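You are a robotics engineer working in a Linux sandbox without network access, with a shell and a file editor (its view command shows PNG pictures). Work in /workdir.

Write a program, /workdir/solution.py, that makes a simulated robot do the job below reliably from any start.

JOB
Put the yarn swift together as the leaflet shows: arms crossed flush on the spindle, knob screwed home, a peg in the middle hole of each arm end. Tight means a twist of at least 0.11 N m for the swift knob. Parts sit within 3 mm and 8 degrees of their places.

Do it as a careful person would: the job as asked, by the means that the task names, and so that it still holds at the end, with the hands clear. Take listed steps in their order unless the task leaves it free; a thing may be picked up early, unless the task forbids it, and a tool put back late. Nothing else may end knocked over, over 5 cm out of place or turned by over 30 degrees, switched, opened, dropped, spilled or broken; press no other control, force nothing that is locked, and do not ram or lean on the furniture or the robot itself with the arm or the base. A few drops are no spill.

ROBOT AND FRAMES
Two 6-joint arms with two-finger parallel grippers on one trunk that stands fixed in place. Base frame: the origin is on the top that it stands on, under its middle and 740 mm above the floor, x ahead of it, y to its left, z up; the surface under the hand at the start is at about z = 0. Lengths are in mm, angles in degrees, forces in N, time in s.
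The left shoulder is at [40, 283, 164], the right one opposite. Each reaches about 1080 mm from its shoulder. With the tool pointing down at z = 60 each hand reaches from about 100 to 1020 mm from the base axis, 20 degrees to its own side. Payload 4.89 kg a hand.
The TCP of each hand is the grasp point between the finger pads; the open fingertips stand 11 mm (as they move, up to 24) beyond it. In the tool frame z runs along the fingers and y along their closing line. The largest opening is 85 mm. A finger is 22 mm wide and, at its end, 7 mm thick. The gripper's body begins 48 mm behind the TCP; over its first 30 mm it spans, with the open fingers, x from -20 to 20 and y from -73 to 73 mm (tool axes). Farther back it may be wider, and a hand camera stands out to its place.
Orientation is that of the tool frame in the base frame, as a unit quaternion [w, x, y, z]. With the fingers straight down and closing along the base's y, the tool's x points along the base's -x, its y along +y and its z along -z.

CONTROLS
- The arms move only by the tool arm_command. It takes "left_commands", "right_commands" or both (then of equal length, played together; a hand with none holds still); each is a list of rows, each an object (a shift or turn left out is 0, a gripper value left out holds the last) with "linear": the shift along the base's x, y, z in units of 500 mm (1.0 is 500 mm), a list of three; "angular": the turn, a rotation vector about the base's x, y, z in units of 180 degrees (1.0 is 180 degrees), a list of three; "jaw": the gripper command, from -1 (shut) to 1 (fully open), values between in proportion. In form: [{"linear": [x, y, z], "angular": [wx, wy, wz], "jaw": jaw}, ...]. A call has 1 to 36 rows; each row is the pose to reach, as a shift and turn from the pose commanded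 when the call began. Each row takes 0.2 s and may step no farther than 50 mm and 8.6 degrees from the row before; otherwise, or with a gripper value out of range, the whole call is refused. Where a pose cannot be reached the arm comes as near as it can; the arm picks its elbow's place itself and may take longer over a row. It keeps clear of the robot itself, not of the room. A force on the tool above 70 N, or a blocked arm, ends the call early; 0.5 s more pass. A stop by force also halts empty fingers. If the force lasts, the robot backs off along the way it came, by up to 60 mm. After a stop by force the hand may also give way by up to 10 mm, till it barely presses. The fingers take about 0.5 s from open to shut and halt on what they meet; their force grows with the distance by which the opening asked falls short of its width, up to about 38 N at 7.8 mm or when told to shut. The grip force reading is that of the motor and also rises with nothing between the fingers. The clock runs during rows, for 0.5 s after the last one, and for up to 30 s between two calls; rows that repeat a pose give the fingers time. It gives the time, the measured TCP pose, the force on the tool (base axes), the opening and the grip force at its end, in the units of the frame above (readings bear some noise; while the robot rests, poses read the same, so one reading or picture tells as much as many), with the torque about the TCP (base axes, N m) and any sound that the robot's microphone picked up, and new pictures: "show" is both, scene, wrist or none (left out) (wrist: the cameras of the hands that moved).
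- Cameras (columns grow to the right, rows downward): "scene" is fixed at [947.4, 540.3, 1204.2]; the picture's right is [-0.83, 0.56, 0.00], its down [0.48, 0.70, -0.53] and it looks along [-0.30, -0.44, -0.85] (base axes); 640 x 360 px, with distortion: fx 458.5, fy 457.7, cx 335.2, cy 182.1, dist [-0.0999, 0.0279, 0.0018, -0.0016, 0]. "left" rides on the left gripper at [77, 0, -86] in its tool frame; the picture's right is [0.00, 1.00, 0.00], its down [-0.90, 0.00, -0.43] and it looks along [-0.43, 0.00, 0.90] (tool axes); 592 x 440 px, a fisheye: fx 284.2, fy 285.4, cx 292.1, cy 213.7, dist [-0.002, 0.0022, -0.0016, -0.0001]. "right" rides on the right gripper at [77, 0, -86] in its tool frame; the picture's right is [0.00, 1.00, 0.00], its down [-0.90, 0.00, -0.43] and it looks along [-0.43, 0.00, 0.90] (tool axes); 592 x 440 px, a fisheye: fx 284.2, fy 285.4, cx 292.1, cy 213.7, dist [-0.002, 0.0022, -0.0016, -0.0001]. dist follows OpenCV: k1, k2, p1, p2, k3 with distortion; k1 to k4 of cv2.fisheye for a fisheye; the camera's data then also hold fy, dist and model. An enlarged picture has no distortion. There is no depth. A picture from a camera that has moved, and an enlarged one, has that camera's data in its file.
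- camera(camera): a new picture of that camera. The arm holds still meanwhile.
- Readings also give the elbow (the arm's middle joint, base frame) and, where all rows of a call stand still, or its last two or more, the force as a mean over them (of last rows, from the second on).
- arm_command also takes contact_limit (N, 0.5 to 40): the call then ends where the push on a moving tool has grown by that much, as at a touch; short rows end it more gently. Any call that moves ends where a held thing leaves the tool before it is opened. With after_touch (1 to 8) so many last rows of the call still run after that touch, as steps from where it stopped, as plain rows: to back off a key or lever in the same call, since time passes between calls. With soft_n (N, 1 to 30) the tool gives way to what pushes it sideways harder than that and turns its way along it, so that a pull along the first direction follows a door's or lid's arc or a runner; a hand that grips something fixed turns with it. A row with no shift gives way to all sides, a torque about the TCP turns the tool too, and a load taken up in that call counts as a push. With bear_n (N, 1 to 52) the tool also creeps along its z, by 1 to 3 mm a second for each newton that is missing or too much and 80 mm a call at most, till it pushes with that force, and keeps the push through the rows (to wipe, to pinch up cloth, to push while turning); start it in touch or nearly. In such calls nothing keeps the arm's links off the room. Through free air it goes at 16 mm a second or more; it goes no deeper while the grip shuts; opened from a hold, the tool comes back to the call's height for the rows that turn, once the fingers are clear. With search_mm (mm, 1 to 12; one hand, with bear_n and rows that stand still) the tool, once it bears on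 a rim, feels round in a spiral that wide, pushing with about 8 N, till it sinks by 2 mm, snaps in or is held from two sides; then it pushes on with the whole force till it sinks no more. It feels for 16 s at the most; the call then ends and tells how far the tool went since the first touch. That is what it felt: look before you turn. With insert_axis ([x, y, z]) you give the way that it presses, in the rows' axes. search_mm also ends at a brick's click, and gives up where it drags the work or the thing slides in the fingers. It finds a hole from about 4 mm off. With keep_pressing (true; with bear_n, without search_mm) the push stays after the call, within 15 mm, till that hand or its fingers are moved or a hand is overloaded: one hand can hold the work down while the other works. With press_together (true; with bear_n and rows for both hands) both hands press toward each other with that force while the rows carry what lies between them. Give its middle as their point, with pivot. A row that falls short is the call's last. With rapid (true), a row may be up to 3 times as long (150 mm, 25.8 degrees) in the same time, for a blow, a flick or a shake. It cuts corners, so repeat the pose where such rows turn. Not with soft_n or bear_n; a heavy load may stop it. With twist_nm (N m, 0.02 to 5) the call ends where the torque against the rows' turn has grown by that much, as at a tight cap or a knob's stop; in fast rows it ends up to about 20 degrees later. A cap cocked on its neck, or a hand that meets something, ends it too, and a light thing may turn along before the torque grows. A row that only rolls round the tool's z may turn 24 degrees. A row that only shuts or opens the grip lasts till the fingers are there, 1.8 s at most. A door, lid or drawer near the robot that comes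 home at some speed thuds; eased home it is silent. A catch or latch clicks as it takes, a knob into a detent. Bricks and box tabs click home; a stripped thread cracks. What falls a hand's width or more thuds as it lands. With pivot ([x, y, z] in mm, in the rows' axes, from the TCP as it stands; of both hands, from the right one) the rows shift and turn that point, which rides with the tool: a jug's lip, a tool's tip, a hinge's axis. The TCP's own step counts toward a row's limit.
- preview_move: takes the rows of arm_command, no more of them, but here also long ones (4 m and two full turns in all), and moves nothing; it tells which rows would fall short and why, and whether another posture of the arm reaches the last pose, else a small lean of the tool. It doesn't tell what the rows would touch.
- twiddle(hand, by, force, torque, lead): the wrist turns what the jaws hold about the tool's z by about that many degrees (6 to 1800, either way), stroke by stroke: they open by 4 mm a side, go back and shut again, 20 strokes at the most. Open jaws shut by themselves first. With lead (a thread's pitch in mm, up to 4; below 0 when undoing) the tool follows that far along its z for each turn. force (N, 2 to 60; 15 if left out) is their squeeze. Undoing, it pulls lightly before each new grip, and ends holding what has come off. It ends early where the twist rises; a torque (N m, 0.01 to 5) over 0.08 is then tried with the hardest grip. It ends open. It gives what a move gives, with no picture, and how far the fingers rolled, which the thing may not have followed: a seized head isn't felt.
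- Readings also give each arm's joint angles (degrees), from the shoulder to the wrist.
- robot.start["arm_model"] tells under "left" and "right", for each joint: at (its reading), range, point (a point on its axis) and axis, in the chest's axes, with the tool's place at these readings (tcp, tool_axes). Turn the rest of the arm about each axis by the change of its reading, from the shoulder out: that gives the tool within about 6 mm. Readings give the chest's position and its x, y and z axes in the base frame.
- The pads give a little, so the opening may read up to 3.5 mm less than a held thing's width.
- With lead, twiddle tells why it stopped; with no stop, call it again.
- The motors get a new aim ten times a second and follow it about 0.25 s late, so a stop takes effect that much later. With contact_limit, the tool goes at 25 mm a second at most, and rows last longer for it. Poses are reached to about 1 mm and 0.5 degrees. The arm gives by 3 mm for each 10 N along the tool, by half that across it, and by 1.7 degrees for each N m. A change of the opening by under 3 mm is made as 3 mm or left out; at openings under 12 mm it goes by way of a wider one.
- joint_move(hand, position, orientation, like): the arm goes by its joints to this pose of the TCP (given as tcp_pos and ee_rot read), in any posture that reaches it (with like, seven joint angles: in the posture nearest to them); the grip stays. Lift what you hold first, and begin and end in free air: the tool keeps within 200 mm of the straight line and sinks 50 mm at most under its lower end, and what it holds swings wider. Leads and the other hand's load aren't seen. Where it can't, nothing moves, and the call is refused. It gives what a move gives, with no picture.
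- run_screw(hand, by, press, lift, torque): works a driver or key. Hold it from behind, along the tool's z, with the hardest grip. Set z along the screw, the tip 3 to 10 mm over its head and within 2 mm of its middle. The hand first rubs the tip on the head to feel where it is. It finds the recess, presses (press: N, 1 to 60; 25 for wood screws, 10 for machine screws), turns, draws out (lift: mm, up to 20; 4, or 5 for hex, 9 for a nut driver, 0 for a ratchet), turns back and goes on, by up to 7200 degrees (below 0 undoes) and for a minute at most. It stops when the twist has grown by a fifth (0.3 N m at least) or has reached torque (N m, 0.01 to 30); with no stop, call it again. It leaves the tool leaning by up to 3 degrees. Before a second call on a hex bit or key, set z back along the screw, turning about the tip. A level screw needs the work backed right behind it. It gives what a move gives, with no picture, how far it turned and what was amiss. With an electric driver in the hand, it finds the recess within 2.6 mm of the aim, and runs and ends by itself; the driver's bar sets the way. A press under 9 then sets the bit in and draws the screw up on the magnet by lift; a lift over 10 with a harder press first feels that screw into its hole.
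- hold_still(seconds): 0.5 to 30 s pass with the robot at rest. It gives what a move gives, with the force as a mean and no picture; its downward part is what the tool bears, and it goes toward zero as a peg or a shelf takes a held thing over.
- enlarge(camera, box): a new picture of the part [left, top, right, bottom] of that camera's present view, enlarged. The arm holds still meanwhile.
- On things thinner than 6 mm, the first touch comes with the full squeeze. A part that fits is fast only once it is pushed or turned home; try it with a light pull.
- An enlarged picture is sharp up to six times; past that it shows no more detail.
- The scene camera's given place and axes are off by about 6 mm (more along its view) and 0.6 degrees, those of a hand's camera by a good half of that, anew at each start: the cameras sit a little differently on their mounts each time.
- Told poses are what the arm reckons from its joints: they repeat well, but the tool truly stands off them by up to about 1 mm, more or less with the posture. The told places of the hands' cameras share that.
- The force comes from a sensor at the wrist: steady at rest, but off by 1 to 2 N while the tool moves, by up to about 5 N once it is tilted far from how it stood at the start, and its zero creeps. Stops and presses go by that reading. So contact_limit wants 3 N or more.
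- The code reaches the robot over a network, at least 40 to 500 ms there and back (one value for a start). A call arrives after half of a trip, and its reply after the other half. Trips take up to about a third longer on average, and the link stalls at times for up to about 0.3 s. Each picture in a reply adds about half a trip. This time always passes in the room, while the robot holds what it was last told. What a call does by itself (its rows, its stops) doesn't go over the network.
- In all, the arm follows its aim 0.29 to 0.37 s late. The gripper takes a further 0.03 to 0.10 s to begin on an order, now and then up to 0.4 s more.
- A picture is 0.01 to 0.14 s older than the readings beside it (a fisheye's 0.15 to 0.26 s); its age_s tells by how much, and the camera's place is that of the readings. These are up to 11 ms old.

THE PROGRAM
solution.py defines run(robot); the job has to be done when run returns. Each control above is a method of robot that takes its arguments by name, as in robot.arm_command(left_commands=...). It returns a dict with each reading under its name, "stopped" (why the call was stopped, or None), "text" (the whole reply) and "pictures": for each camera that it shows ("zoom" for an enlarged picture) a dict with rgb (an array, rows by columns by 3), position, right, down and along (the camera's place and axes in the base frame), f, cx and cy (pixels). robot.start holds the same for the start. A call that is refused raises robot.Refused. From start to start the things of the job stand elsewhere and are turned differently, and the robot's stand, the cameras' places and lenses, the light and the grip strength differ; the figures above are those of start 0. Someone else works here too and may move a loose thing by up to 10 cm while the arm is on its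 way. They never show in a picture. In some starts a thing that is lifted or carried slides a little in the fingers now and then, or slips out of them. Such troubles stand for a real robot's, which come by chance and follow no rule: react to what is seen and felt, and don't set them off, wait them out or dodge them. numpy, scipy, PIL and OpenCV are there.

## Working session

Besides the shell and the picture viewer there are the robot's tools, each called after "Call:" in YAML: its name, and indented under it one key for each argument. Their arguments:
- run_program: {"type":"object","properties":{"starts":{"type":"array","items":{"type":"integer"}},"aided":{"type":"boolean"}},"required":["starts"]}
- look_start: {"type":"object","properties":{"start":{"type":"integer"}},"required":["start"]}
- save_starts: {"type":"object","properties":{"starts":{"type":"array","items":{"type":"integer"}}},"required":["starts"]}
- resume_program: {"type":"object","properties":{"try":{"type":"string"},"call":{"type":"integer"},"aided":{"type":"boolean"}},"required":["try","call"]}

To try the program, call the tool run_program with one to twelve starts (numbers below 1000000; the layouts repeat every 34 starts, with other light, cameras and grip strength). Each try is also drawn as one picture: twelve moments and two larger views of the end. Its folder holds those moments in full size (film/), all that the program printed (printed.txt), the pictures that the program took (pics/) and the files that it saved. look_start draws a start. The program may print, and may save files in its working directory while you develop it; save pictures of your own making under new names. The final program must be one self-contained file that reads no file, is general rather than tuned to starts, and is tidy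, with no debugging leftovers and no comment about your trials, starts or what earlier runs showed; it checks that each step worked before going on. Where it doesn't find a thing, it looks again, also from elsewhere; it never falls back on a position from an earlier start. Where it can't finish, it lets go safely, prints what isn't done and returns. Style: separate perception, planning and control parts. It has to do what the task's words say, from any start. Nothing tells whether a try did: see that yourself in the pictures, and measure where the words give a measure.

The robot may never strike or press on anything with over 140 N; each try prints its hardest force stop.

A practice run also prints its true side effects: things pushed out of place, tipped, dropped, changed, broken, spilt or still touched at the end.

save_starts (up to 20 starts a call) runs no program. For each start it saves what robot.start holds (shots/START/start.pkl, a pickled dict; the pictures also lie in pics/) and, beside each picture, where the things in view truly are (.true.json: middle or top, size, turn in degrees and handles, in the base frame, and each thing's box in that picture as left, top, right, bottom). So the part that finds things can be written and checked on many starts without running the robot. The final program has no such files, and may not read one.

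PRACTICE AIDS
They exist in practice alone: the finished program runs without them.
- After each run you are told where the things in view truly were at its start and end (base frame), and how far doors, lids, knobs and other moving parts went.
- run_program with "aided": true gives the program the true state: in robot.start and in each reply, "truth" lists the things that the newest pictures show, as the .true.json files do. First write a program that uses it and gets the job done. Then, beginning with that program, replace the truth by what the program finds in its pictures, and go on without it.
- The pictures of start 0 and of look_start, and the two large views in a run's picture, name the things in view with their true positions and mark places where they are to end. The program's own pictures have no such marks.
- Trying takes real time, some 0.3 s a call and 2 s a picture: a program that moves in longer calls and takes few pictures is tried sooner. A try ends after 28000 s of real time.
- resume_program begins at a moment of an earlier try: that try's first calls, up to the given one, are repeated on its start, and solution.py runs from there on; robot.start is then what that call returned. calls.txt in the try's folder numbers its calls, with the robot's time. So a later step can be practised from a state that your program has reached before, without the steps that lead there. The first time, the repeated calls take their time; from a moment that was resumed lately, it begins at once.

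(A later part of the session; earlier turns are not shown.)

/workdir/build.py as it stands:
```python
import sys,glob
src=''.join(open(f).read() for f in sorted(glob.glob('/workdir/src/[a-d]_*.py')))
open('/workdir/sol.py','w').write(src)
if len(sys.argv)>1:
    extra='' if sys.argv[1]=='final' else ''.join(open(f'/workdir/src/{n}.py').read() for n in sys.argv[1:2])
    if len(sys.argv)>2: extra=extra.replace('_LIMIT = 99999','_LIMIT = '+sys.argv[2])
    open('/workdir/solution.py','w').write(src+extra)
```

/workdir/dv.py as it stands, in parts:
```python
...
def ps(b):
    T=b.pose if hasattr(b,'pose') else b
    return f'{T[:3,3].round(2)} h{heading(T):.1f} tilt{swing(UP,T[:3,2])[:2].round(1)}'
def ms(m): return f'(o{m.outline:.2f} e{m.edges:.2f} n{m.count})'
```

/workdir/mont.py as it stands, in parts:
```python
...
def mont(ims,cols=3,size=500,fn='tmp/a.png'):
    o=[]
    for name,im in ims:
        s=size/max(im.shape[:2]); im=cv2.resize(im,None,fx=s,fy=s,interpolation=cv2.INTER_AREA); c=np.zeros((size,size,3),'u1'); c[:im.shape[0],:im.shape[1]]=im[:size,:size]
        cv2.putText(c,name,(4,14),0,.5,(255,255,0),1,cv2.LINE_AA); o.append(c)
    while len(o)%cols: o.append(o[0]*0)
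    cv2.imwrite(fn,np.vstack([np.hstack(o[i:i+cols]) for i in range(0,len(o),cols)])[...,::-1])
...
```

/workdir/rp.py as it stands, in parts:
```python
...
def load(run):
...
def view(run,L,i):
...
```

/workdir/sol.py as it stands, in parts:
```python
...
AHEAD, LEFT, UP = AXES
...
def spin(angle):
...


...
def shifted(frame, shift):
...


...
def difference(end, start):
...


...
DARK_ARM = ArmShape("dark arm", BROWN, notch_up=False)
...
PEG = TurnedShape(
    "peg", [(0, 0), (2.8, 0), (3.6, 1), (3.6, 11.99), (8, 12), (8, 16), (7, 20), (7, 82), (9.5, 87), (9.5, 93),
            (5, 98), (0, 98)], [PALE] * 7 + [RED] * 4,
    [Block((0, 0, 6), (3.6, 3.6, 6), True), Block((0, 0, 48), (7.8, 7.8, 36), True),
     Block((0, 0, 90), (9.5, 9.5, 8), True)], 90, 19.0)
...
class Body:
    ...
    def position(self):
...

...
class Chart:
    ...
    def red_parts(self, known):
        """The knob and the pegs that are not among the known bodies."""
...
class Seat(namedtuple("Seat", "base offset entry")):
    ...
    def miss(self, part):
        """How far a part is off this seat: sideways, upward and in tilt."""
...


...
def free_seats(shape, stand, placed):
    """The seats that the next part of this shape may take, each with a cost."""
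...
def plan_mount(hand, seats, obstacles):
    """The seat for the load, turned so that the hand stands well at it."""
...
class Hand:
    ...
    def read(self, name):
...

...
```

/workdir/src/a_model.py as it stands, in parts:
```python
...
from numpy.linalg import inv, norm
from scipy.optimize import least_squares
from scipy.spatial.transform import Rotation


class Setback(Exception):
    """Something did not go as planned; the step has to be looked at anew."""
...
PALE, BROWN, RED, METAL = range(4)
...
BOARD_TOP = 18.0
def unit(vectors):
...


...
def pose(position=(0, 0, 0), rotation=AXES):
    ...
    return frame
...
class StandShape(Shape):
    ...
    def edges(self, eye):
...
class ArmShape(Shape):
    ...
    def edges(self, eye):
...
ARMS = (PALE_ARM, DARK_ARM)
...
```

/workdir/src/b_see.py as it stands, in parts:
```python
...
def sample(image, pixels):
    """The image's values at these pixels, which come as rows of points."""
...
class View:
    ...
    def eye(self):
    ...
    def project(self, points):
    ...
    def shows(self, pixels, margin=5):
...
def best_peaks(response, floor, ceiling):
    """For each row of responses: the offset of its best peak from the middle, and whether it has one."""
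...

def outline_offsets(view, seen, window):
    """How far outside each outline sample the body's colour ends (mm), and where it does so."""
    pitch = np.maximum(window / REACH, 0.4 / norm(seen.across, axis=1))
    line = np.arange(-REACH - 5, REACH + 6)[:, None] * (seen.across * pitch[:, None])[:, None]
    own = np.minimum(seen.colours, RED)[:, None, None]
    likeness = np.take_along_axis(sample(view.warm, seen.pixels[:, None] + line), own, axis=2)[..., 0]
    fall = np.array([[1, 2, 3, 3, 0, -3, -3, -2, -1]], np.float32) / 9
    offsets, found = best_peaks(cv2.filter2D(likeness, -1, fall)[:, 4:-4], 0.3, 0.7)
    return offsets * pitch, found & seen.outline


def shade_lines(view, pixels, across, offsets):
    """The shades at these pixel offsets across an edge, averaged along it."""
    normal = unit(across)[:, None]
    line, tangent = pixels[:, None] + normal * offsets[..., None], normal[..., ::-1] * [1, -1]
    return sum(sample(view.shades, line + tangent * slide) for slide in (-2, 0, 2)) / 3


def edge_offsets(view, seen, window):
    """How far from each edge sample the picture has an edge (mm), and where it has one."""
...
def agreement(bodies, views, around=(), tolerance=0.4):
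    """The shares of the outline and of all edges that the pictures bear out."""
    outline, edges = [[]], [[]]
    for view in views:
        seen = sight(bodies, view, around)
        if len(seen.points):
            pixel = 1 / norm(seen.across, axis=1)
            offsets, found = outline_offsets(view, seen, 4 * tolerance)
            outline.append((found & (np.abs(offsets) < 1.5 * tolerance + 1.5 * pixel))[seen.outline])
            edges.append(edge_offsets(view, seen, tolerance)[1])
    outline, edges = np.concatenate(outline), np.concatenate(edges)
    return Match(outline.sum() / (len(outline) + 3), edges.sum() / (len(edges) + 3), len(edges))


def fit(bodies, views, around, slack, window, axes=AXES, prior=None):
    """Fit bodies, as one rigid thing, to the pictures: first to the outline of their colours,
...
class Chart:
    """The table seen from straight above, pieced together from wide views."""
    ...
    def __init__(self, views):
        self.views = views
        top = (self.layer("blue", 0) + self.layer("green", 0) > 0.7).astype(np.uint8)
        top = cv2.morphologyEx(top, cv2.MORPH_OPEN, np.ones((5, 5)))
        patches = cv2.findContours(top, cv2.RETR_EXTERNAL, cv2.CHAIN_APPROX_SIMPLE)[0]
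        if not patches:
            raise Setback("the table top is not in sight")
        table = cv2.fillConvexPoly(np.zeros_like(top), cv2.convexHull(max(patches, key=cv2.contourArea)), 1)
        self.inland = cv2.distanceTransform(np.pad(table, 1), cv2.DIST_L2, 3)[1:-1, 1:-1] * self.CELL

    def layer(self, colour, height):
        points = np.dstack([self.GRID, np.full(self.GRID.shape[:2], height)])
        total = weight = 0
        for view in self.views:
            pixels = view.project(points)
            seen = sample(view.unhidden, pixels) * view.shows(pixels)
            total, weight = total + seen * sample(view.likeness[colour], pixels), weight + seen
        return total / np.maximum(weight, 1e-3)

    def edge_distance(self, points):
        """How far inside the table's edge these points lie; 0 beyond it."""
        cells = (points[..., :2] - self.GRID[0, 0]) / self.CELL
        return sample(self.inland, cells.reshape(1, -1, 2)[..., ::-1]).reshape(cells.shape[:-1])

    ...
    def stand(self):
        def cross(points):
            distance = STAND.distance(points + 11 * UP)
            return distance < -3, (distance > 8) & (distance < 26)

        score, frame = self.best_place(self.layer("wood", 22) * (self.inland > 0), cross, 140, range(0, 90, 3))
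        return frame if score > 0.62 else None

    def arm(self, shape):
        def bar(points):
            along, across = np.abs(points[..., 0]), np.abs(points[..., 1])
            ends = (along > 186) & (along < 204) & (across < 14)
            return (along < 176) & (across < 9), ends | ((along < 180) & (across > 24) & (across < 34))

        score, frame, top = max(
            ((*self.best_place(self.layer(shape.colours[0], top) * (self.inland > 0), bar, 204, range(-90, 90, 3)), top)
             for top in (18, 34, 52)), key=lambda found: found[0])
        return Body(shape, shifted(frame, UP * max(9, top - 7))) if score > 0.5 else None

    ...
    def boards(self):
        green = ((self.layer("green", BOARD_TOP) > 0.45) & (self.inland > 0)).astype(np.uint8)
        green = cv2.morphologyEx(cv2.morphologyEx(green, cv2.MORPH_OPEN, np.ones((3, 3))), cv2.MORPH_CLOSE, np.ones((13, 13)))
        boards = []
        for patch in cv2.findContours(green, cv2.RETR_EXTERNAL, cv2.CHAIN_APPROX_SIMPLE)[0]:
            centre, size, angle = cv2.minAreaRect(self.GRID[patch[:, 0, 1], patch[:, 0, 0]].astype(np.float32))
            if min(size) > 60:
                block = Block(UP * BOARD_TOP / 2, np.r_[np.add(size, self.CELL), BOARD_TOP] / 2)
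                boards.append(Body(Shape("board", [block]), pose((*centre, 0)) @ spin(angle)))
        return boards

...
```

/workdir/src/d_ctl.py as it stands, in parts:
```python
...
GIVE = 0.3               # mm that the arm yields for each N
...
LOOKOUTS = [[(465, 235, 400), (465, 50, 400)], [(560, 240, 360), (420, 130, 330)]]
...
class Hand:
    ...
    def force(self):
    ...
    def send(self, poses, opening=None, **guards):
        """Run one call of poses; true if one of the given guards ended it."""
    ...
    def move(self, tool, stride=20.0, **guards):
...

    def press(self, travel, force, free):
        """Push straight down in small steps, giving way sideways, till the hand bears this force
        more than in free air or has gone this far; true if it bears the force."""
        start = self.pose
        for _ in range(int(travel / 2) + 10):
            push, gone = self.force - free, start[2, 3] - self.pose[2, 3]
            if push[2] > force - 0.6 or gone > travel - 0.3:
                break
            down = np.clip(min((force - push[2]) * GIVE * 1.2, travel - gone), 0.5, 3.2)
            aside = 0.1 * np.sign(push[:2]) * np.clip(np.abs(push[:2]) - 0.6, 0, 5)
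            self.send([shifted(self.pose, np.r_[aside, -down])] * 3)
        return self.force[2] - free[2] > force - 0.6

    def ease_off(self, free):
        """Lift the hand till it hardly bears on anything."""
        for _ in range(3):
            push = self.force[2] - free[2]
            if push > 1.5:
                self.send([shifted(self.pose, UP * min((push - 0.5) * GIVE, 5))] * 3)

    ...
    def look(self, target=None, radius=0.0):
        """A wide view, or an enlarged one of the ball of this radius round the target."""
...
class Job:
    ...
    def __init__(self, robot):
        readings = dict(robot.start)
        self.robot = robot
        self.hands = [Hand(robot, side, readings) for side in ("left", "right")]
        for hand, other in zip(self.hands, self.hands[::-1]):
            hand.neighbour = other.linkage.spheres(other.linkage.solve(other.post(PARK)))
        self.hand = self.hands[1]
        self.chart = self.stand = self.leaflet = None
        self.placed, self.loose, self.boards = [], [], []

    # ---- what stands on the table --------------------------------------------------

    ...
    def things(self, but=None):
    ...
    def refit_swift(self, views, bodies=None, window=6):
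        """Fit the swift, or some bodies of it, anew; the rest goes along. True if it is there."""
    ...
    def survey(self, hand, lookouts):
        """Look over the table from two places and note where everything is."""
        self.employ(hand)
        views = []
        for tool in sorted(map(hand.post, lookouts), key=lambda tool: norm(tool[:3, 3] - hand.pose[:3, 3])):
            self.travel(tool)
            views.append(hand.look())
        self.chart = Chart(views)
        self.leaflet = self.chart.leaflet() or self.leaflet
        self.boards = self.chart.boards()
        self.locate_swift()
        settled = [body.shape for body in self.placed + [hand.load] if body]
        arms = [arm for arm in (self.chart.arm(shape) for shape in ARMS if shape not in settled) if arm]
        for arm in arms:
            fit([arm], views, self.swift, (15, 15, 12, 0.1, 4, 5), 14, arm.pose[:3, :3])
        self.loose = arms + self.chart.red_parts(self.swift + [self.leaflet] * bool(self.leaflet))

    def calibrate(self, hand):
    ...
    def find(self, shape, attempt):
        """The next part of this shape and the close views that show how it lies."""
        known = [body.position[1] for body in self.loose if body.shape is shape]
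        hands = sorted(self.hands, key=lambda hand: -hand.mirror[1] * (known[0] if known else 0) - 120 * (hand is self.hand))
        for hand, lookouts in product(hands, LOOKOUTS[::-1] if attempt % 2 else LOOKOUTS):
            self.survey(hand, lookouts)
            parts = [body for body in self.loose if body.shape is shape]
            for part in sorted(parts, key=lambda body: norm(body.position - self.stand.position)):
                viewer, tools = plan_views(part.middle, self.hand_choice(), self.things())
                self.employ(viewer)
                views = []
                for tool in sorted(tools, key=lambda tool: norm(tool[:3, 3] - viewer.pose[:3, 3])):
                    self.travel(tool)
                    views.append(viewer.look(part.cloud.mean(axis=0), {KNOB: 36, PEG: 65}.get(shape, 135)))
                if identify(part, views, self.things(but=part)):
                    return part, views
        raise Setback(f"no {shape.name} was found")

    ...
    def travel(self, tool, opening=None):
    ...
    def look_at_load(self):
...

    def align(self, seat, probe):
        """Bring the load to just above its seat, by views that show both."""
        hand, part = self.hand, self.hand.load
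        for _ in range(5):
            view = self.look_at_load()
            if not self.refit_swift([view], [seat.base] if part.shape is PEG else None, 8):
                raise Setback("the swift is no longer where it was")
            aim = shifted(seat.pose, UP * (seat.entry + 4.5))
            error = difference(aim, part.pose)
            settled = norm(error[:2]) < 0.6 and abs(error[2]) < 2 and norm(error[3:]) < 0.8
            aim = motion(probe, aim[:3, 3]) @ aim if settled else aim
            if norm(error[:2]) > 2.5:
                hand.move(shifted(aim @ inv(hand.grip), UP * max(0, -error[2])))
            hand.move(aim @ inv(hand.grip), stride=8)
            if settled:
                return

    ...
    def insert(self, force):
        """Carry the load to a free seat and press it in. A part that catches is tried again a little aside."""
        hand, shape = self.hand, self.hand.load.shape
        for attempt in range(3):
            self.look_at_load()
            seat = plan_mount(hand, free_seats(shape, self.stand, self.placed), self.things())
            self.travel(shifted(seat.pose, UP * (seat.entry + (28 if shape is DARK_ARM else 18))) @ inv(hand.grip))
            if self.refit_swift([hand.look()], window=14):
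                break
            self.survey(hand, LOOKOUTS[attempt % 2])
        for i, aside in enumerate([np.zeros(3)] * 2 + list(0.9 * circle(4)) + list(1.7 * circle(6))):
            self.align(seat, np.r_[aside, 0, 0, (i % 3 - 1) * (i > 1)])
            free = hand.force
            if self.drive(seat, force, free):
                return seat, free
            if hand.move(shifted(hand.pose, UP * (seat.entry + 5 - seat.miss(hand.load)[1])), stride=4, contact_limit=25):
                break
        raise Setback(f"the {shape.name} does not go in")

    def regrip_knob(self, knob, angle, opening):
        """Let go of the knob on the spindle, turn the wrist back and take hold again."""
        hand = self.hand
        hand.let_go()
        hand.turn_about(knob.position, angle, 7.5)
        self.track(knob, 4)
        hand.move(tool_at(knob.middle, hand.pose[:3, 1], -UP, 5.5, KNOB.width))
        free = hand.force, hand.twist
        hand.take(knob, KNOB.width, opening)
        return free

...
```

View /workdir/tmp/a.png

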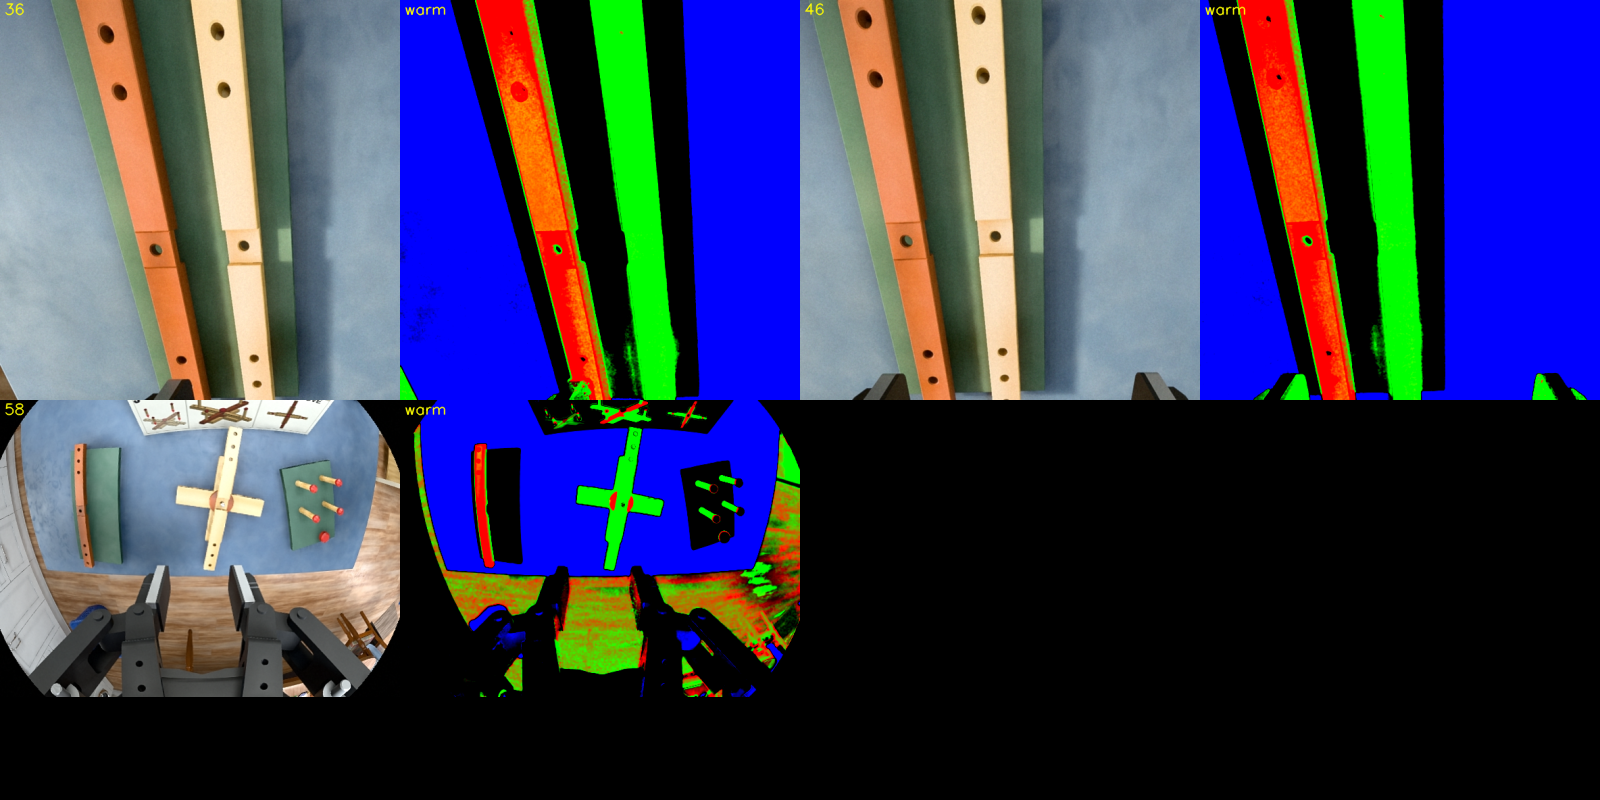

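```bash
cd /workdir; python3 - <<'E'
s=open('src/b_see.py').read()
old=s[s.index("        top = cv2.morphologyEx(top, cv2.MORPH_OPEN, np.ones((5, 5)))\n        patches"):s.index("    def layer(self")]
new='''        top = cv2.morphologyEx(top, cv2.MORPH_OPEN, np.ones((5, 5))) > 0
        if top.sum() < 3000:
            raise Setback("the table top is not in sight")
        x, y = np.moveaxis(self.GRID, -1, 0)
        margins = [x - x.min()]
        for outward, along, axis in ((x, y, 0), (y, x, 1), (-y, x, 1)):
            lines = top.sum(axis=axis) > 25
            slope, level = siegelslopes(np.where(top, outward, -np.inf).max(axis=axis)[lines], along.max(axis=axis)[lines])
            margins.append(level + slope * along - outward)
        self.inland = np.maximum(np.min(margins, axis=0), 0).astype(np.float32)

'''
s=s.replace(old,new)
old=s[s.index("            pixel = 1 / norm(seen.across, axis=1)\n"):s.index("            edges.append(edge_offsets(view, seen, tolerance)[1])")]
new='''            outline.append(colour_ends(view, seen)[seen.outline])
'''
s=s.replace(old,new)
s=s.replace('''def shade_lines(view''','''def colour_ends(view, seen):
    """At which samples the body's colour lies just within the outline and not just beyond it."""
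    scale = norm(seen.across, axis=1, keepdims=True)
    offsets = scale * [-1.0, -0.4, 0.6, 1.2, 1.8] + [-1.5, -0.5, 1.5, 3.0, 4.0]
    likeness = own_colour(view, seen, offsets[..., None] * unit(seen.across)[:, None])
    return likeness[:, :2].max(axis=1) - likeness[:, 2:].min(axis=1) > 0.4


def shade_lines(view''')
s=s.replace('''    own = np.minimum(seen.colours, RED)[:, None, None]
    likeness = np.take_along_axis(sample(view.warm, seen.pixels[:, None] + line), own, axis=2)[..., 0]
    fall = np.array([[1, 2, 3, 3, 0, -3, -3, -2, -1]], np.float32) / 9
    offsets, found = best_peaks(cv2.filter2D(likeness, -1, fall)[:, 4:-4], 0.3, 0.7)
''','''    fall = np.array([[1, 2, 3, 3, 0, -3, -3, -2, -1]], np.float32) / 9
    offsets, found = best_peaks(cv2.filter2D(own_colour(view, seen, line), -1, fall)[:, 4:-4], 0.3, 0.7)
''')
s=s.replace('''def outline_offsets(view''','''def own_colour(view, seen, offsets):
    """How much the picture looks like each sample's colour at a row of pixel offsets from it."""
    own = np.minimum(seen.colours, RED)[:, None, None]
    return np.take_along_axis(sample(view.warm, seen.pixels[:, None] + offsets), own, axis=2)[..., 0]


def outline_offsets(view''')
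open('src/b_see.py','w').write(s)
s=open('src/a_model.py').read()
s=s.replace("from scipy.spatial.transform import Rotation\n","from scipy.spatial.transform import Rotation\nfrom scipy.stats import siegelslopes\n")
open('src/a_model.py','w').write(s)
E
cat > t5.py <<'E'
from rp import *
ims=[]
for run,pairs in (('017_start10',[(3,5),(17,19),(31,33),(41,43)]),('017_start3',[(59,61),(69,71),(78,80)]),('017_start6',[(58,60)])):
    L=load(run)
    for a,b in pairs:
        try: vs=[view(run,L,a),view(run,L,b)]
        except Exception as e: print(run,a,e); continue
        t=time.time(); c=Chart(vs); t=time.time()-t
        out=[f'{run} {a} {t:.2f}s', None if c.stand() is None else c.stand()[:2,3]]
        for sh in ARMS:
            arm=c.arm(sh)
            if arm: m=fit([arm],vs,(),(15,15,12,.1,4,5),14,arm.pose[:3,:3]); out+=[ps(arm),ms(m)]
            else: out+=[None]
        print(*out)
        ims.append((f'{a}',(np.dstack([c.layer('wood',18),c.inland>0,c.layer('blue',0)])*200).astype('u1')))
mont(ims,4,390)
E
python3 t5.py
```

```text
017_start10 3 0.09s [464. -72.] [ 716.41 -267.75   45.7 ] h-88.8 tilt[0.9 0. ] (o0.46 e0.59 n1071) [ 516.93 -471.93   23.96] h1.6 tilt[ 0.  -0.4] (o0.80 e0.95 n933)
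017_start10 17 0.08s [464. -80.] [710.82 187.69  49.27] h-88.5 tilt[2.1 0. ] (o0.53 e0.28 n944) [ 515.1 -469.7   25.8] h1.2 tilt[ 0. -0.] (o0.90 e0.97 n1143)
017_start10 31 0.08s [464. -76.] [ 712.95 -274.16   50.32] h-89.4 tilt[0.3 0. ] (o0.43 e0.56 n1053) [ 516.73 -471.52   24.15] h1.3 tilt[ 0.  -0.1] (o0.78 e0.96 n934)
017_start10 41 0.08s [464. -72.] [ 514.6  -385.58   28.13] h-3.2 tilt[0.  0.2] (o0.55 e0.88 n832) [542.19 518.43  20.85] h0.2 tilt[-0.   0.4] (o0.39 e0.45 n1170)
017_start3 59 0.07s [ 524. -100.] [ 528.44 -106.78   39.26] h-42.5 tilt[-0.1 -0.1] (o0.83 e0.94 n1234) [706.81 331.44  56.02] h-90.1 tilt[-0.5  0. ] (o0.37 e0.43 n942)
017_start3 69 0.08s [ 524. -100.] [ 528.35 -106.68   40.07] h-42.6 tilt[0.1 0.1] (o0.75 e0.97 n1218) [427.51 505.33  31.47] h2.6 tilt[-0.1  2.6] (o0.26 e0.41 n1011)
017_start3 78 0.08s [ 528. -108.] [ 527.29 -106.57   41.55] h-42.8 tilt[-0.1 -0.1] (o0.77 e0.98 n1248) [711.9   84.46  57.08] h-88.6 tilt[1.2 0. ] (o0.44 e0.45 n896)
017_start6 58 0.08s [492.   4.] [494.32   6.56  41.1 ] h-9.0 tilt[-0.  -0.2] (o0.77 e0.99 n1245) [ 500.61 -370.06   27.56] h-6.6 tilt[0.  0.3] (o0.95 e0.99 n1160)
```

View /workdir/tmp/a.png

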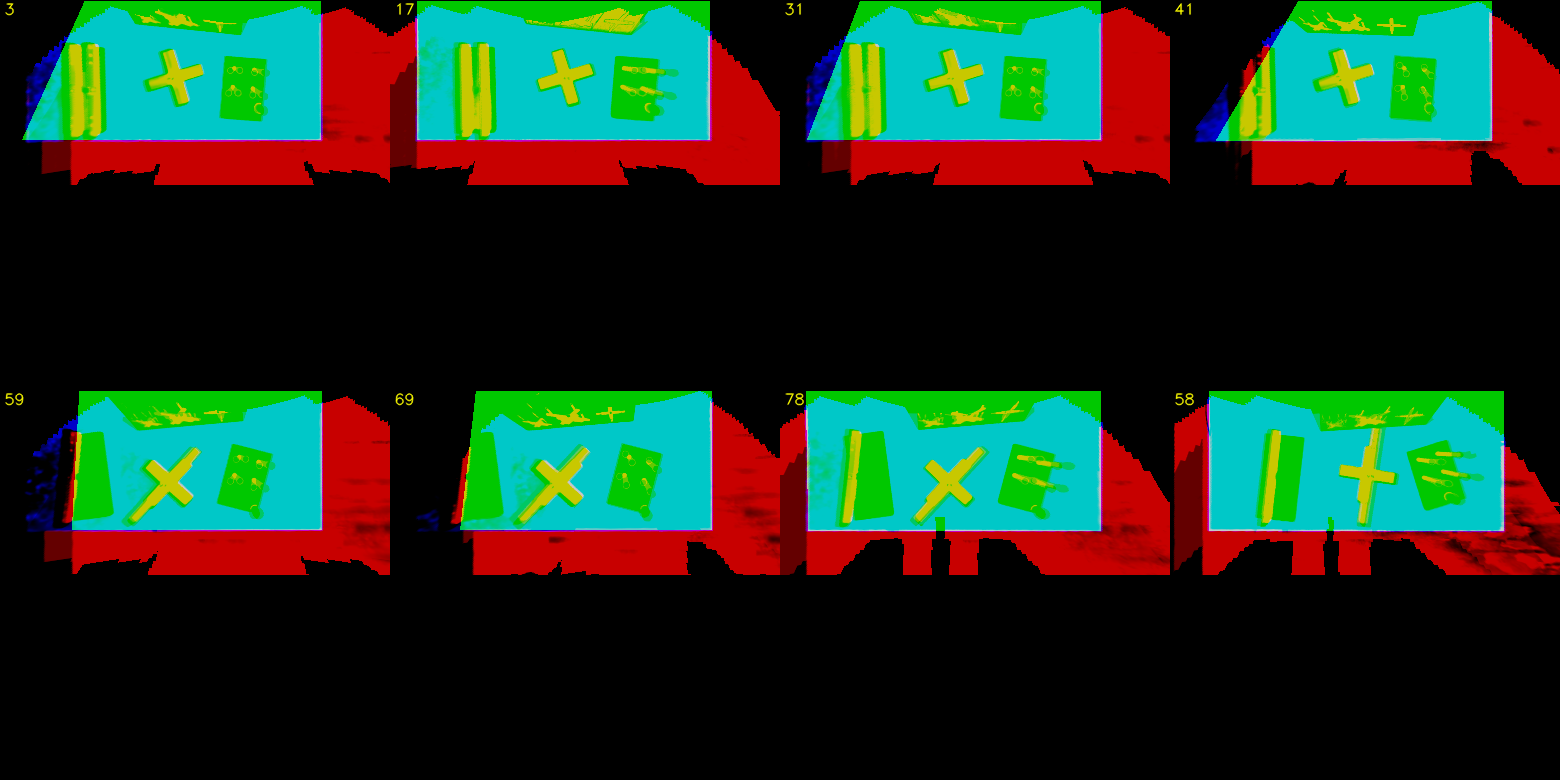

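```bash
cd /workdir; python3 - <<'E'
s=open('src/b_see.py').read()
old=s[s.index("    def layer(self"):s.index("    def edge_distance")]
new='''    def layer(self, colour, height):
        """How much each cell looks like this colour at this height; the floor is left out."""
        points = np.dstack([self.GRID, np.full(self.GRID.shape[:2], height)])
        total = weight = 0
        for view in self.views:
            pixels = view.project(points)
            seen = sample(view.unhidden, pixels) * view.shows(pixels)
            behind = view.eye + (points - view.eye) * view.eye[2] / (view.eye[2] - height)
            on_table = self.edge_distance(behind) > 0 if height else 1
            total, weight = total + seen * on_table * sample(view.likeness[colour], pixels), weight + seen
        return total / np.maximum(weight, 1e-3)

'''
s=s.replace(old,new)
s=s.replace('''        return sample(self.inland, cells.reshape(1, -1, 2)[..., ::-1]).reshape(cells.shape[:-1])''','''        return map_coordinates(self.inland, np.moveaxis(cells, -1, 0), order=1)''')
s=s.replace('self.layer("wood", 22) * (self.inland > 0)','self.layer("wood", 22)').replace('self.layer(shape.colours[0], top) * (self.inland > 0)','self.layer(shape.colours[0], top)')
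s=s.replace('''((self.layer("green", BOARD_TOP) > 0.45) & (self.inland > 0)).astype''','''(self.layer("green", BOARD_TOP) > 0.45).astype''')
open('src/b_see.py','w').write(s)
s=open('src/a_model.py').read()
s=s.replace("from scipy.optimize","from scipy.ndimage import map_coordinates\nfrom scipy.optimize")
open('src/a_model.py','w').write(s)
E
python3 t5.py; cat t3.py | head -50
```

```text
017_start10 3 0.10s [464. -72.] [ 514.65 -397.97   27.36] h1.2 tilt[-0.   0.2] (o0.65 e0.99 n1071) [ 516.93 -471.93   23.96] h1.6 tilt[ 0.  -0.4] (o0.80 e0.95 n933)
017_start10 17 0.08s [464. -80.] [ 513.02 -394.42   27.22] h3.1 tilt[ 0.  -0.1] (o0.69 e0.82 n1252) [ 515.03 -469.03   26.73] h1.1 tilt[-0.   0.1] (o0.90 e0.97 n1142)
017_start10 31 0.09s [464. -76.] [ 514.79 -400.09   25.2 ] h1.5 tilt[ 0.  -0.2] (o0.79 e0.98 n1081) [ 516.73 -471.52   24.15] h1.3 tilt[ 0.  -0.1] (o0.78 e0.96 n934)
017_start10 41 0.09s [464. -72.] [ 516.37 -405.39   13.35] h-2.8 tilt[-0.  -0.1] (o0.64 e0.86 n851) None
017_start3 59 0.09s [ 524. -100.] [ 528.44 -106.78   39.26] h-42.5 tilt[-0.1 -0.1] (o0.83 e0.94 n1234) None
017_start3 69 0.08s [ 524. -100.] [ 528.35 -106.68   40.07] h-42.6 tilt[0.1 0.1] (o0.75 e0.97 n1218) None
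017_start3 78 0.08s [ 528. -108.] [ 527.29 -106.57   41.55] h-42.8 tilt[-0.1 -0.1] (o0.77 e0.98 n1248) [ 501.45 -489.14   25.02] h-5.8 tilt[-0.  -0.3] (o0.86 e0.98 n1172)
017_start6 58 0.10s [492.   4.] [494.32   6.56  41.1 ] h-9.0 tilt[-0.  -0.2] (o0.77 e0.99 n1245) [ 500.63 -370.07   27.56] h-6.6 tilt[0.  0.3] (o0.95 e0.99 n1160)
from dv import *
def truth(s):
    T={}
    for c in ['scene','left','right']:
        for t in json.load(open(f'shots/{s}/pics/000_{c}.true.json'))['things']: T[(t['name'],tuple(t['centre']))]=t
    return list(T.values())
for r,s in (('012_start7',7),('012_start9',9)):
    L=log(r); V=[mkview(L[n]) for n in ('sl','sr')]; t=time.time()
    c=Chart(V); print(ps(c.stand()),time.time()-t)
    for a in ARMS: print(ps(c.arm(a)),time.time()-t)
    lf=c.leaflet(); print('leaf',ps(lf),time.time()-t)
    for b in c.boards(): print(ps(b),b.shape.blocks[0].half*2)
    for b in c.red_parts([lf]): print(b.shape.name,ps(b),b.middle)
    print(time.time()-t)
    for t in truth(s): print('   ',t['name'],t['centre'],t['yaw'],t['tilt'])
L=log('005_start2'); b=Body(STAND,pose((457,-5,0))@spin(-25))
for ids in ([0,1,2,7],[0,1,2,4],range(8)):
    m,e=mount_correction([mkview(L[f'stand{i}_z']) for i in ids],b); print(difference(m,np.eye(4)),e)
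```

```bash
cd /workdir; python3 - <<'E'
s=open('src/d_ctl.py').read()
def cut(a,b): return s[s.index(a):s.index(b)]
s=s.replace(cut("    def press(self","    def ease_off"),'''    def bear(self, force, **options):
        """Creep straight down till the hand bears this force."""
        self.send([self.pose] * 3, bear_n=force, insert_axis=list(-UP), **options)

    def press(self, travel, force, free):
        """Push straight down in small steps till the hand bears this force more than in free air
        or has gone this far."""
        start = self.pose
        for _ in range(int(travel / 2) + 4):
            missing, left = force - (self.force - free)[2], travel - (start[2, 3] - self.pose[2, 3])
            if missing < 0.6 or left < 0.3:
                break
            self.send([shifted(self.pose, -UP * np.clip(min(missing * GIVE * 1.2, left), 0.5, 3.2))] * 3)

''')
s=s.replace(cut("    def align(self","    def regrip_knob"),'''    def align(self, seat, twist):
        """Bring the load to just above its seat, by views that show both."""
        hand, part = self.hand, self.hand.load
        for _ in range(5):
            view = self.look_at_load()
            if not self.refit_swift([view], [seat.base] if part.shape is PEG else None, 8):
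                raise Setback("the swift is no longer where it was")
            aim = shifted(seat.pose @ spin(twist), UP * (seat.entry + 4.5))
            error = difference(aim, part.pose)
            if norm(error[:2]) < 0.7 and abs(error[2]) < 2.5 and norm(error[3:]) < 0.7:
                return
            if norm(error[:2]) > 4:
                hand.move(shifted(aim @ inv(hand.grip), UP * max(0, -error[2])))
            hand.move(aim @ inv(hand.grip), stride=8)

    def drive(self, seat, force):
        """Press the load into its seat, feeling round where it catches; true if it went all the way."""
        for options in ({}, {"search_mm": 2.5}, {"search_mm": 2.5}):
            self.hand.bear(force, **options)
            if seat.miss(self.hand.load)[1] < (2 if self.hand.load.shape is PEG else 1.6):
                return True
        return False

    def insert(self, force):
        """Carry the load to a free seat and press it in."""
        hand, shape = self.hand, self.hand.load.shape
        for attempt in range(3):
            self.look_at_load()
            seat = plan_mount(hand, free_seats(shape, self.stand, self.placed), self.things())
            self.travel(shifted(seat.pose, UP * (seat.entry + (28 if shape is DARK_ARM else 18))) @ inv(hand.grip))
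            if self.refit_swift([hand.look()], window=14):
                break
            self.survey(hand, LOOKOUTS[attempt % 2])
        for twist in (0, 0, 1, -1):
            self.align(seat, twist)
            free = hand.force
            if self.drive(seat, force):
                return seat, free
            if hand.move(shifted(hand.pose, UP * (seat.entry + 5 - seat.miss(hand.load)[1])), stride=4, contact_limit=25):
                break
        raise Setback(f"the {shape.name} does not go in")

''')
s=s.replace("self.drive(seat, force, free)","self.drive(seat, force)")
s=s.replace('''        for arm in arms:
            fit([arm], views, self.swift, (15, 15, 12, 0.1, 4, 5), 14, arm.pose[:3, :3])
        self.loose = arms + self.chart.red_parts(self.swift + [self.leaflet] * bool(self.leaflet))
''','''        arms = [arm for arm in arms
                if fit([arm], views, self.swift, (15, 15, 12, 0.1, 4, 5), 14, arm.pose[:3, :3]).outline > 0.3]
        self.loose = arms + self.chart.red_parts(self.swift + [self.leaflet] * bool(self.leaflet))
        self.last_seen.update({body.shape: body.position for body in self.loose})
''')
s=s.replace('''        self.placed, self.loose, self.boards = [], [], []
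''','''        self.placed, self.loose, self.boards = [], [], []
        self.last_seen = {}
''')
s=s.replace('''        known = [body.position[1] for body in self.loose if body.shape is shape]
        hands = sorted(self.hands, key=lambda hand: -hand.mirror[1] * (known[0] if known else 0) - 120 * (hand is self.hand))
''','''        side = self.last_seen.get(shape, 0 * UP)[1]
        hands = sorted(self.hands, key=lambda hand: -hand.mirror[1] * side - 120 * (hand is self.hand))
''')
open('src/d_ctl.py','w').write(s)
E
python3 build.py hook 330; python3 -c "import solution"
```

```text
(no output)
```

Call:
run_program:
  starts: [3,6,10,9]
  aided: true

```text
start 3: the program ran to its end; ended at 680 s after 330 calls; force stops 0; side effects: sw peg1 is still touched; picture: runs/018_start3/film.png
truly, at the start (base frame, mm): swift stand middle [529.0, -106.0, 31.0], turned -133.0 degrees; pale arm middle [493.0, -384.0, 27.0], turned -172.0 degrees; dark arm middle [502.0, -487.0, 27.0], turned -6.0 degrees; swift peg middle [428.0, 176.0, 55.0], turned 75.0 degrees; swift peg middle [448.0, 254.0, 55.0], turned 75.0 degrees; swift peg middle [500.0, 157.0, 55.0], turned 75.0 degrees; swift peg middle [521.0, 235.0, 55.0], turned 75.0 degrees; swift knob middle [635.0, 237.0, 30.0], turned 3.0 degrees; swift peg board middle [510.0, 196.0, 9.0], turned 75.0 degrees; swift arm board middle [498.0, -419.0, 9.0], turned 98.0 degrees; swift leaflet middle [175.0, -20.0, 133.0], turned 87.0 degrees
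truly, at the end (base frame, mm): swift stand middle [525.0, -102.0, 31.0], turned -134.0 degrees; pale arm middle [524.0, -103.0, 41.0], turned -44.0 degrees; dark arm middle [525.0, -103.0, 41.0], turned 46.0 degrees; swift peg middle [617.0, -6.0, 87.0], turned 53.0 degrees; swift peg middle [621.0, -196.0, 104.0], turned 122.0 degrees; swift peg middle [433.0, -198.0, 87.0], turned 56.0 degrees; swift peg middle [427.0, -11.0, 87.0], turned 122.0 degrees; swift knob middle [525.0, -102.0, 63.0], turned 159.0 degrees; swift arm board middle [498.0, -419.0, 9.0], turned 98.0 degrees; swift peg board middle [510.0, 196.0, 9.0], turned 75.0 degrees; swift leaflet middle [206.0, -26.0, 133.0], turned 95.0 degrees
limit
real 1192s cpu 49s calls 331

start 6: the program ran to its end; ended at 767 s after 330 calls; force stops 0; side effects: none; picture: runs/018_start6/film.png
truly, at the start (base frame, mm): swift stand middle [496.0, 7.0, 31.0], turned -99.0 degrees; pale arm middle [510.0, -300.0, 27.0], turned 174.0 degrees; dark arm middle [503.0, -369.0, 27.0], turned 174.0 degrees; swift peg middle [437.0, 213.0, 55.0], turned 107.0 degrees; swift peg middle [413.0, 289.0, 55.0], turned 107.0 degrees; swift peg middle [509.0, 235.0, 55.0], turned 107.0 degrees; swift peg middle [485.0, 311.0, 55.0], turned 107.0 degrees; swift knob middle [583.0, 330.0, 30.0], turned -74.0 degrees; swift peg board middle [497.0, 273.0, 9.0], turned 107.0 degrees; swift arm board middle [507.0, -335.0, 9.0], turned 84.0 degrees; swift leaflet middle [217.0, 24.0, 133.0], turned 94.0 degrees
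truly, at the end (base frame, mm): swift stand middle [489.0, 8.0, 31.0], turned -101.0 degrees; pale arm middle [489.0, 8.0, 41.0], turned 172.0 degrees; dark arm middle [489.0, 8.0, 41.0], turned -98.0 degrees; swift peg middle [471.0, -124.0, 87.0], turned 59.0 degrees; swift peg middle [622.0, -11.0, 87.0], turned 9.0 degrees; swift peg middle [356.0, 26.0, 87.0], turned 27.0 degrees; swift peg middle [506.0, 140.0, 87.0], turned 101.0 degrees; swift knob middle [489.0, 8.0, 63.0], turned 75.0 degrees; swift peg board middle [497.0, 273.0, 9.0], turned 107.0 degrees; swift leaflet middle [217.0, 24.0, 133.0], turned 94.0 degrees
limit
real 1370s cpu 50s calls 331

start 10: the program ran to its end; ended at 688 s after 329 calls; force stops 0; side effects: none; picture: runs/018_start10/film.png
truly, at the start (base frame, mm): swift stand middle [466.0, -79.0, 31.0], turned -163.0 degrees; pale arm middle [514.0, -397.0, 27.0], turned -179.0 degrees; dark arm middle [515.0, -467.0, 27.0], turned -179.0 degrees; swift peg middle [432.0, 156.0, 55.0], turned 85.0 degrees; swift peg middle [438.0, 236.0, 55.0], turned 85.0 degrees; swift peg middle [506.0, 150.0, 55.0], turned 85.0 degrees; swift peg middle [513.0, 230.0, 55.0], turned 85.0 degrees; swift knob middle [586.0, 253.0, 30.0], turned 97.0 degrees; swift peg board middle [510.0, 190.0, 9.0], turned 85.0 degrees; swift arm board middle [515.0, -432.0, 9.0], turned 91.0 degrees; swift leaflet middle [182.0, -16.0, 133.0], turned 84.0 degrees
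truly, at the end (base frame, mm): swift stand middle [463.0, -74.0, 31.0], turned -165.0 degrees; pale arm middle [463.0, -74.0, 41.0], turned -163.0 degrees; dark arm middle [463.0, -74.0, 41.0], turned 107.0 degrees; swift peg middle [335.0, -113.0, 87.0], turned 31.0 degrees; swift peg middle [423.0, 55.0, 87.0], turned 98.0 degrees; swift peg middle [502.0, -203.0, 87.0], turned 111.0 degrees; swift peg middle [592.0, -36.0, 87.0], turned 10.0 degrees; swift knob middle [463.0, -74.0, 63.0], turned -114.0 degrees
The swift is put together.
real 1311s cpu 48s calls 330

start 9: the program ran to its end; ended at 765 s after 330 calls; force stops 0; side effects: sw peg3 is still touched; picture: runs/018_start9/film.png
truly, at the start (base frame, mm): swift stand middle [521.0, -69.0, 31.0], turned 9.0 degrees; pale arm middle [454.0, -389.0, 27.0], turned 176.0 degrees; dark arm middle [447.0, -477.0, 27.0], turned -177.0 degrees; swift peg middle [384.0, 141.0, 55.0], turned 104.0 degrees; swift peg middle [365.0, 219.0, 55.0], turned 104.0 degrees; swift peg middle [457.0, 159.0, 55.0], turned 104.0 degrees; swift peg middle [438.0, 237.0, 55.0], turned 104.0 degrees; swift knob middle [524.0, 165.0, 30.0], turned -73.0 degrees; swift leaflet middle [173.0, -110.0, 133.0], turned 90.0 degrees; swift peg board middle [447.0, 198.0, 9.0], turned 104.0 degrees; swift arm board middle [452.0, -424.0, 9.0], turned 86.0 degrees
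truly, at the end (base frame, mm): swift stand middle [519.0, -69.0, 31.0], turned 8.0 degrees; pale arm middle [519.0, -69.0, 42.0], turned -171.0 degrees; dark arm middle [519.0, -69.0, 42.0], turned -82.0 degrees; swift peg middle [649.0, -49.0, 94.0], turned 43.0 degrees; swift peg middle [365.0, 219.0, 55.0], turned 104.0 degrees; swift peg middle [535.0, -202.0, 87.0], turned 122.0 degrees; swift peg middle [385.0, -90.0, 92.0], turned 22.0 degrees; swift knob middle [519.0, -69.0, 63.0], turned 59.0 degrees; swift leaflet middle [219.0, -113.0, 133.0], turned 98.0 degrees; swift peg board middle [447.0, 198.0, 9.0], turned 104.0 degrees; swift arm board middle [452.0, -424.0, 9.0], turned 86.0 degrees
pale arm: the left arm was stopped: stopped in row 3 (left hand): the arm was blocked (upper arm on something outside); the commanded pose is now the measured one
dark arm: the dark arm does not sit home
limit
real 1288s cpu 53s calls 331
```

```bash
cd /workdir; for d in runs/018*; do echo == $d; grep -E '^!|^> mount|drive:|accept:' $d/trace.txt | cut -c1-100 | tr '\n' '|'; done
```

```text
== runs/018_start10
> mount pale arm|  drive: True miss [ 2.39 -0.27  0.42]|  accept: True|> mount dark arm|  drive: True miss [0.48 0.48 0.42]|  accept: True|> mount knob|  drive: True miss [ 2.35 -0.26  0.52]|  accept: True|> mount peg|  drive: True miss [ 2.59 -6.46  0.25]|  accept: True|> mount peg|  drive: True miss [ 1.24 -6.59  0.45]|  accept: True|> mount peg|  drive: True miss [ 2.12 -7.58  0.17]|  accept: True|> mount peg|  drive: True miss [ 0.88 -6.59  0.66]|  accept: True|== runs/018_start3
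> mount pale arm|  drive: True miss [ 2.16 -0.58  0.03]|  accept: True|> mount dark arm|  drive: True miss [1.42 0.32 0.47]|  accept: True|> mount knob|  drive: True miss [ 2.56 -0.2   0.03]|  accept: True|> mount peg|  drive: True miss [ 1.51 -8.    0.6 ]|  accept: True|> mount peg|  drive: True miss [ 1.85 -4.08  0.17]|  accept: True|> mount peg|  drive: True miss [ 0.29 -4.18  0.32]|  accept: True|> mount peg|== runs/018_start6
> mount pale arm|  drive: True miss [ 4.49 -0.73  0.11]|  accept: True|> mount dark arm|  drive: True miss [0.38 0.54 0.62]|  accept: True|> mount knob|  drive: True miss [ 1.51 -0.58  0.46]|  accept: True|> mount peg|  drive: True miss [ 1.15 -3.14  0.18]|  accept: True|> mount peg|  drive: True miss [ 2.59 -7.55  0.59]|  accept: True|> mount peg|  drive: True miss [ 0.51 -5.3   0.72]|  accept: True|> mount peg|  drive: True miss [ 2.12 -6.13  0.66]|  accept: True|== runs/018_start9
> mount pale arm|! pick: the left arm was stopped: stopped in row 3 (left hand): the arm was blocked (upper arm on so|! mount: the left arm was stopped: stopped in row 3 (left hand): the arm was blocked (upper arm on s|> mount pale arm|  drive: True miss [ 0.41 -0.4   0.48]|  accept: True|> mount dark arm|  drive: True miss [ 0.57 -0.01  0.34]|  accept: False|! mount: the dark arm does not sit home|> mount dark arm|  accept: True|> mount knob|  drive: True miss [ 0.62 -0.04  0.22]|  accept: True|> mount peg|  drive: True miss [ 1.07 -5.24  0.55]|  accept: True|> mount peg|  drive: True miss [ 1.36 -5.6   0.03]|  accept: True|> mount peg|
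```

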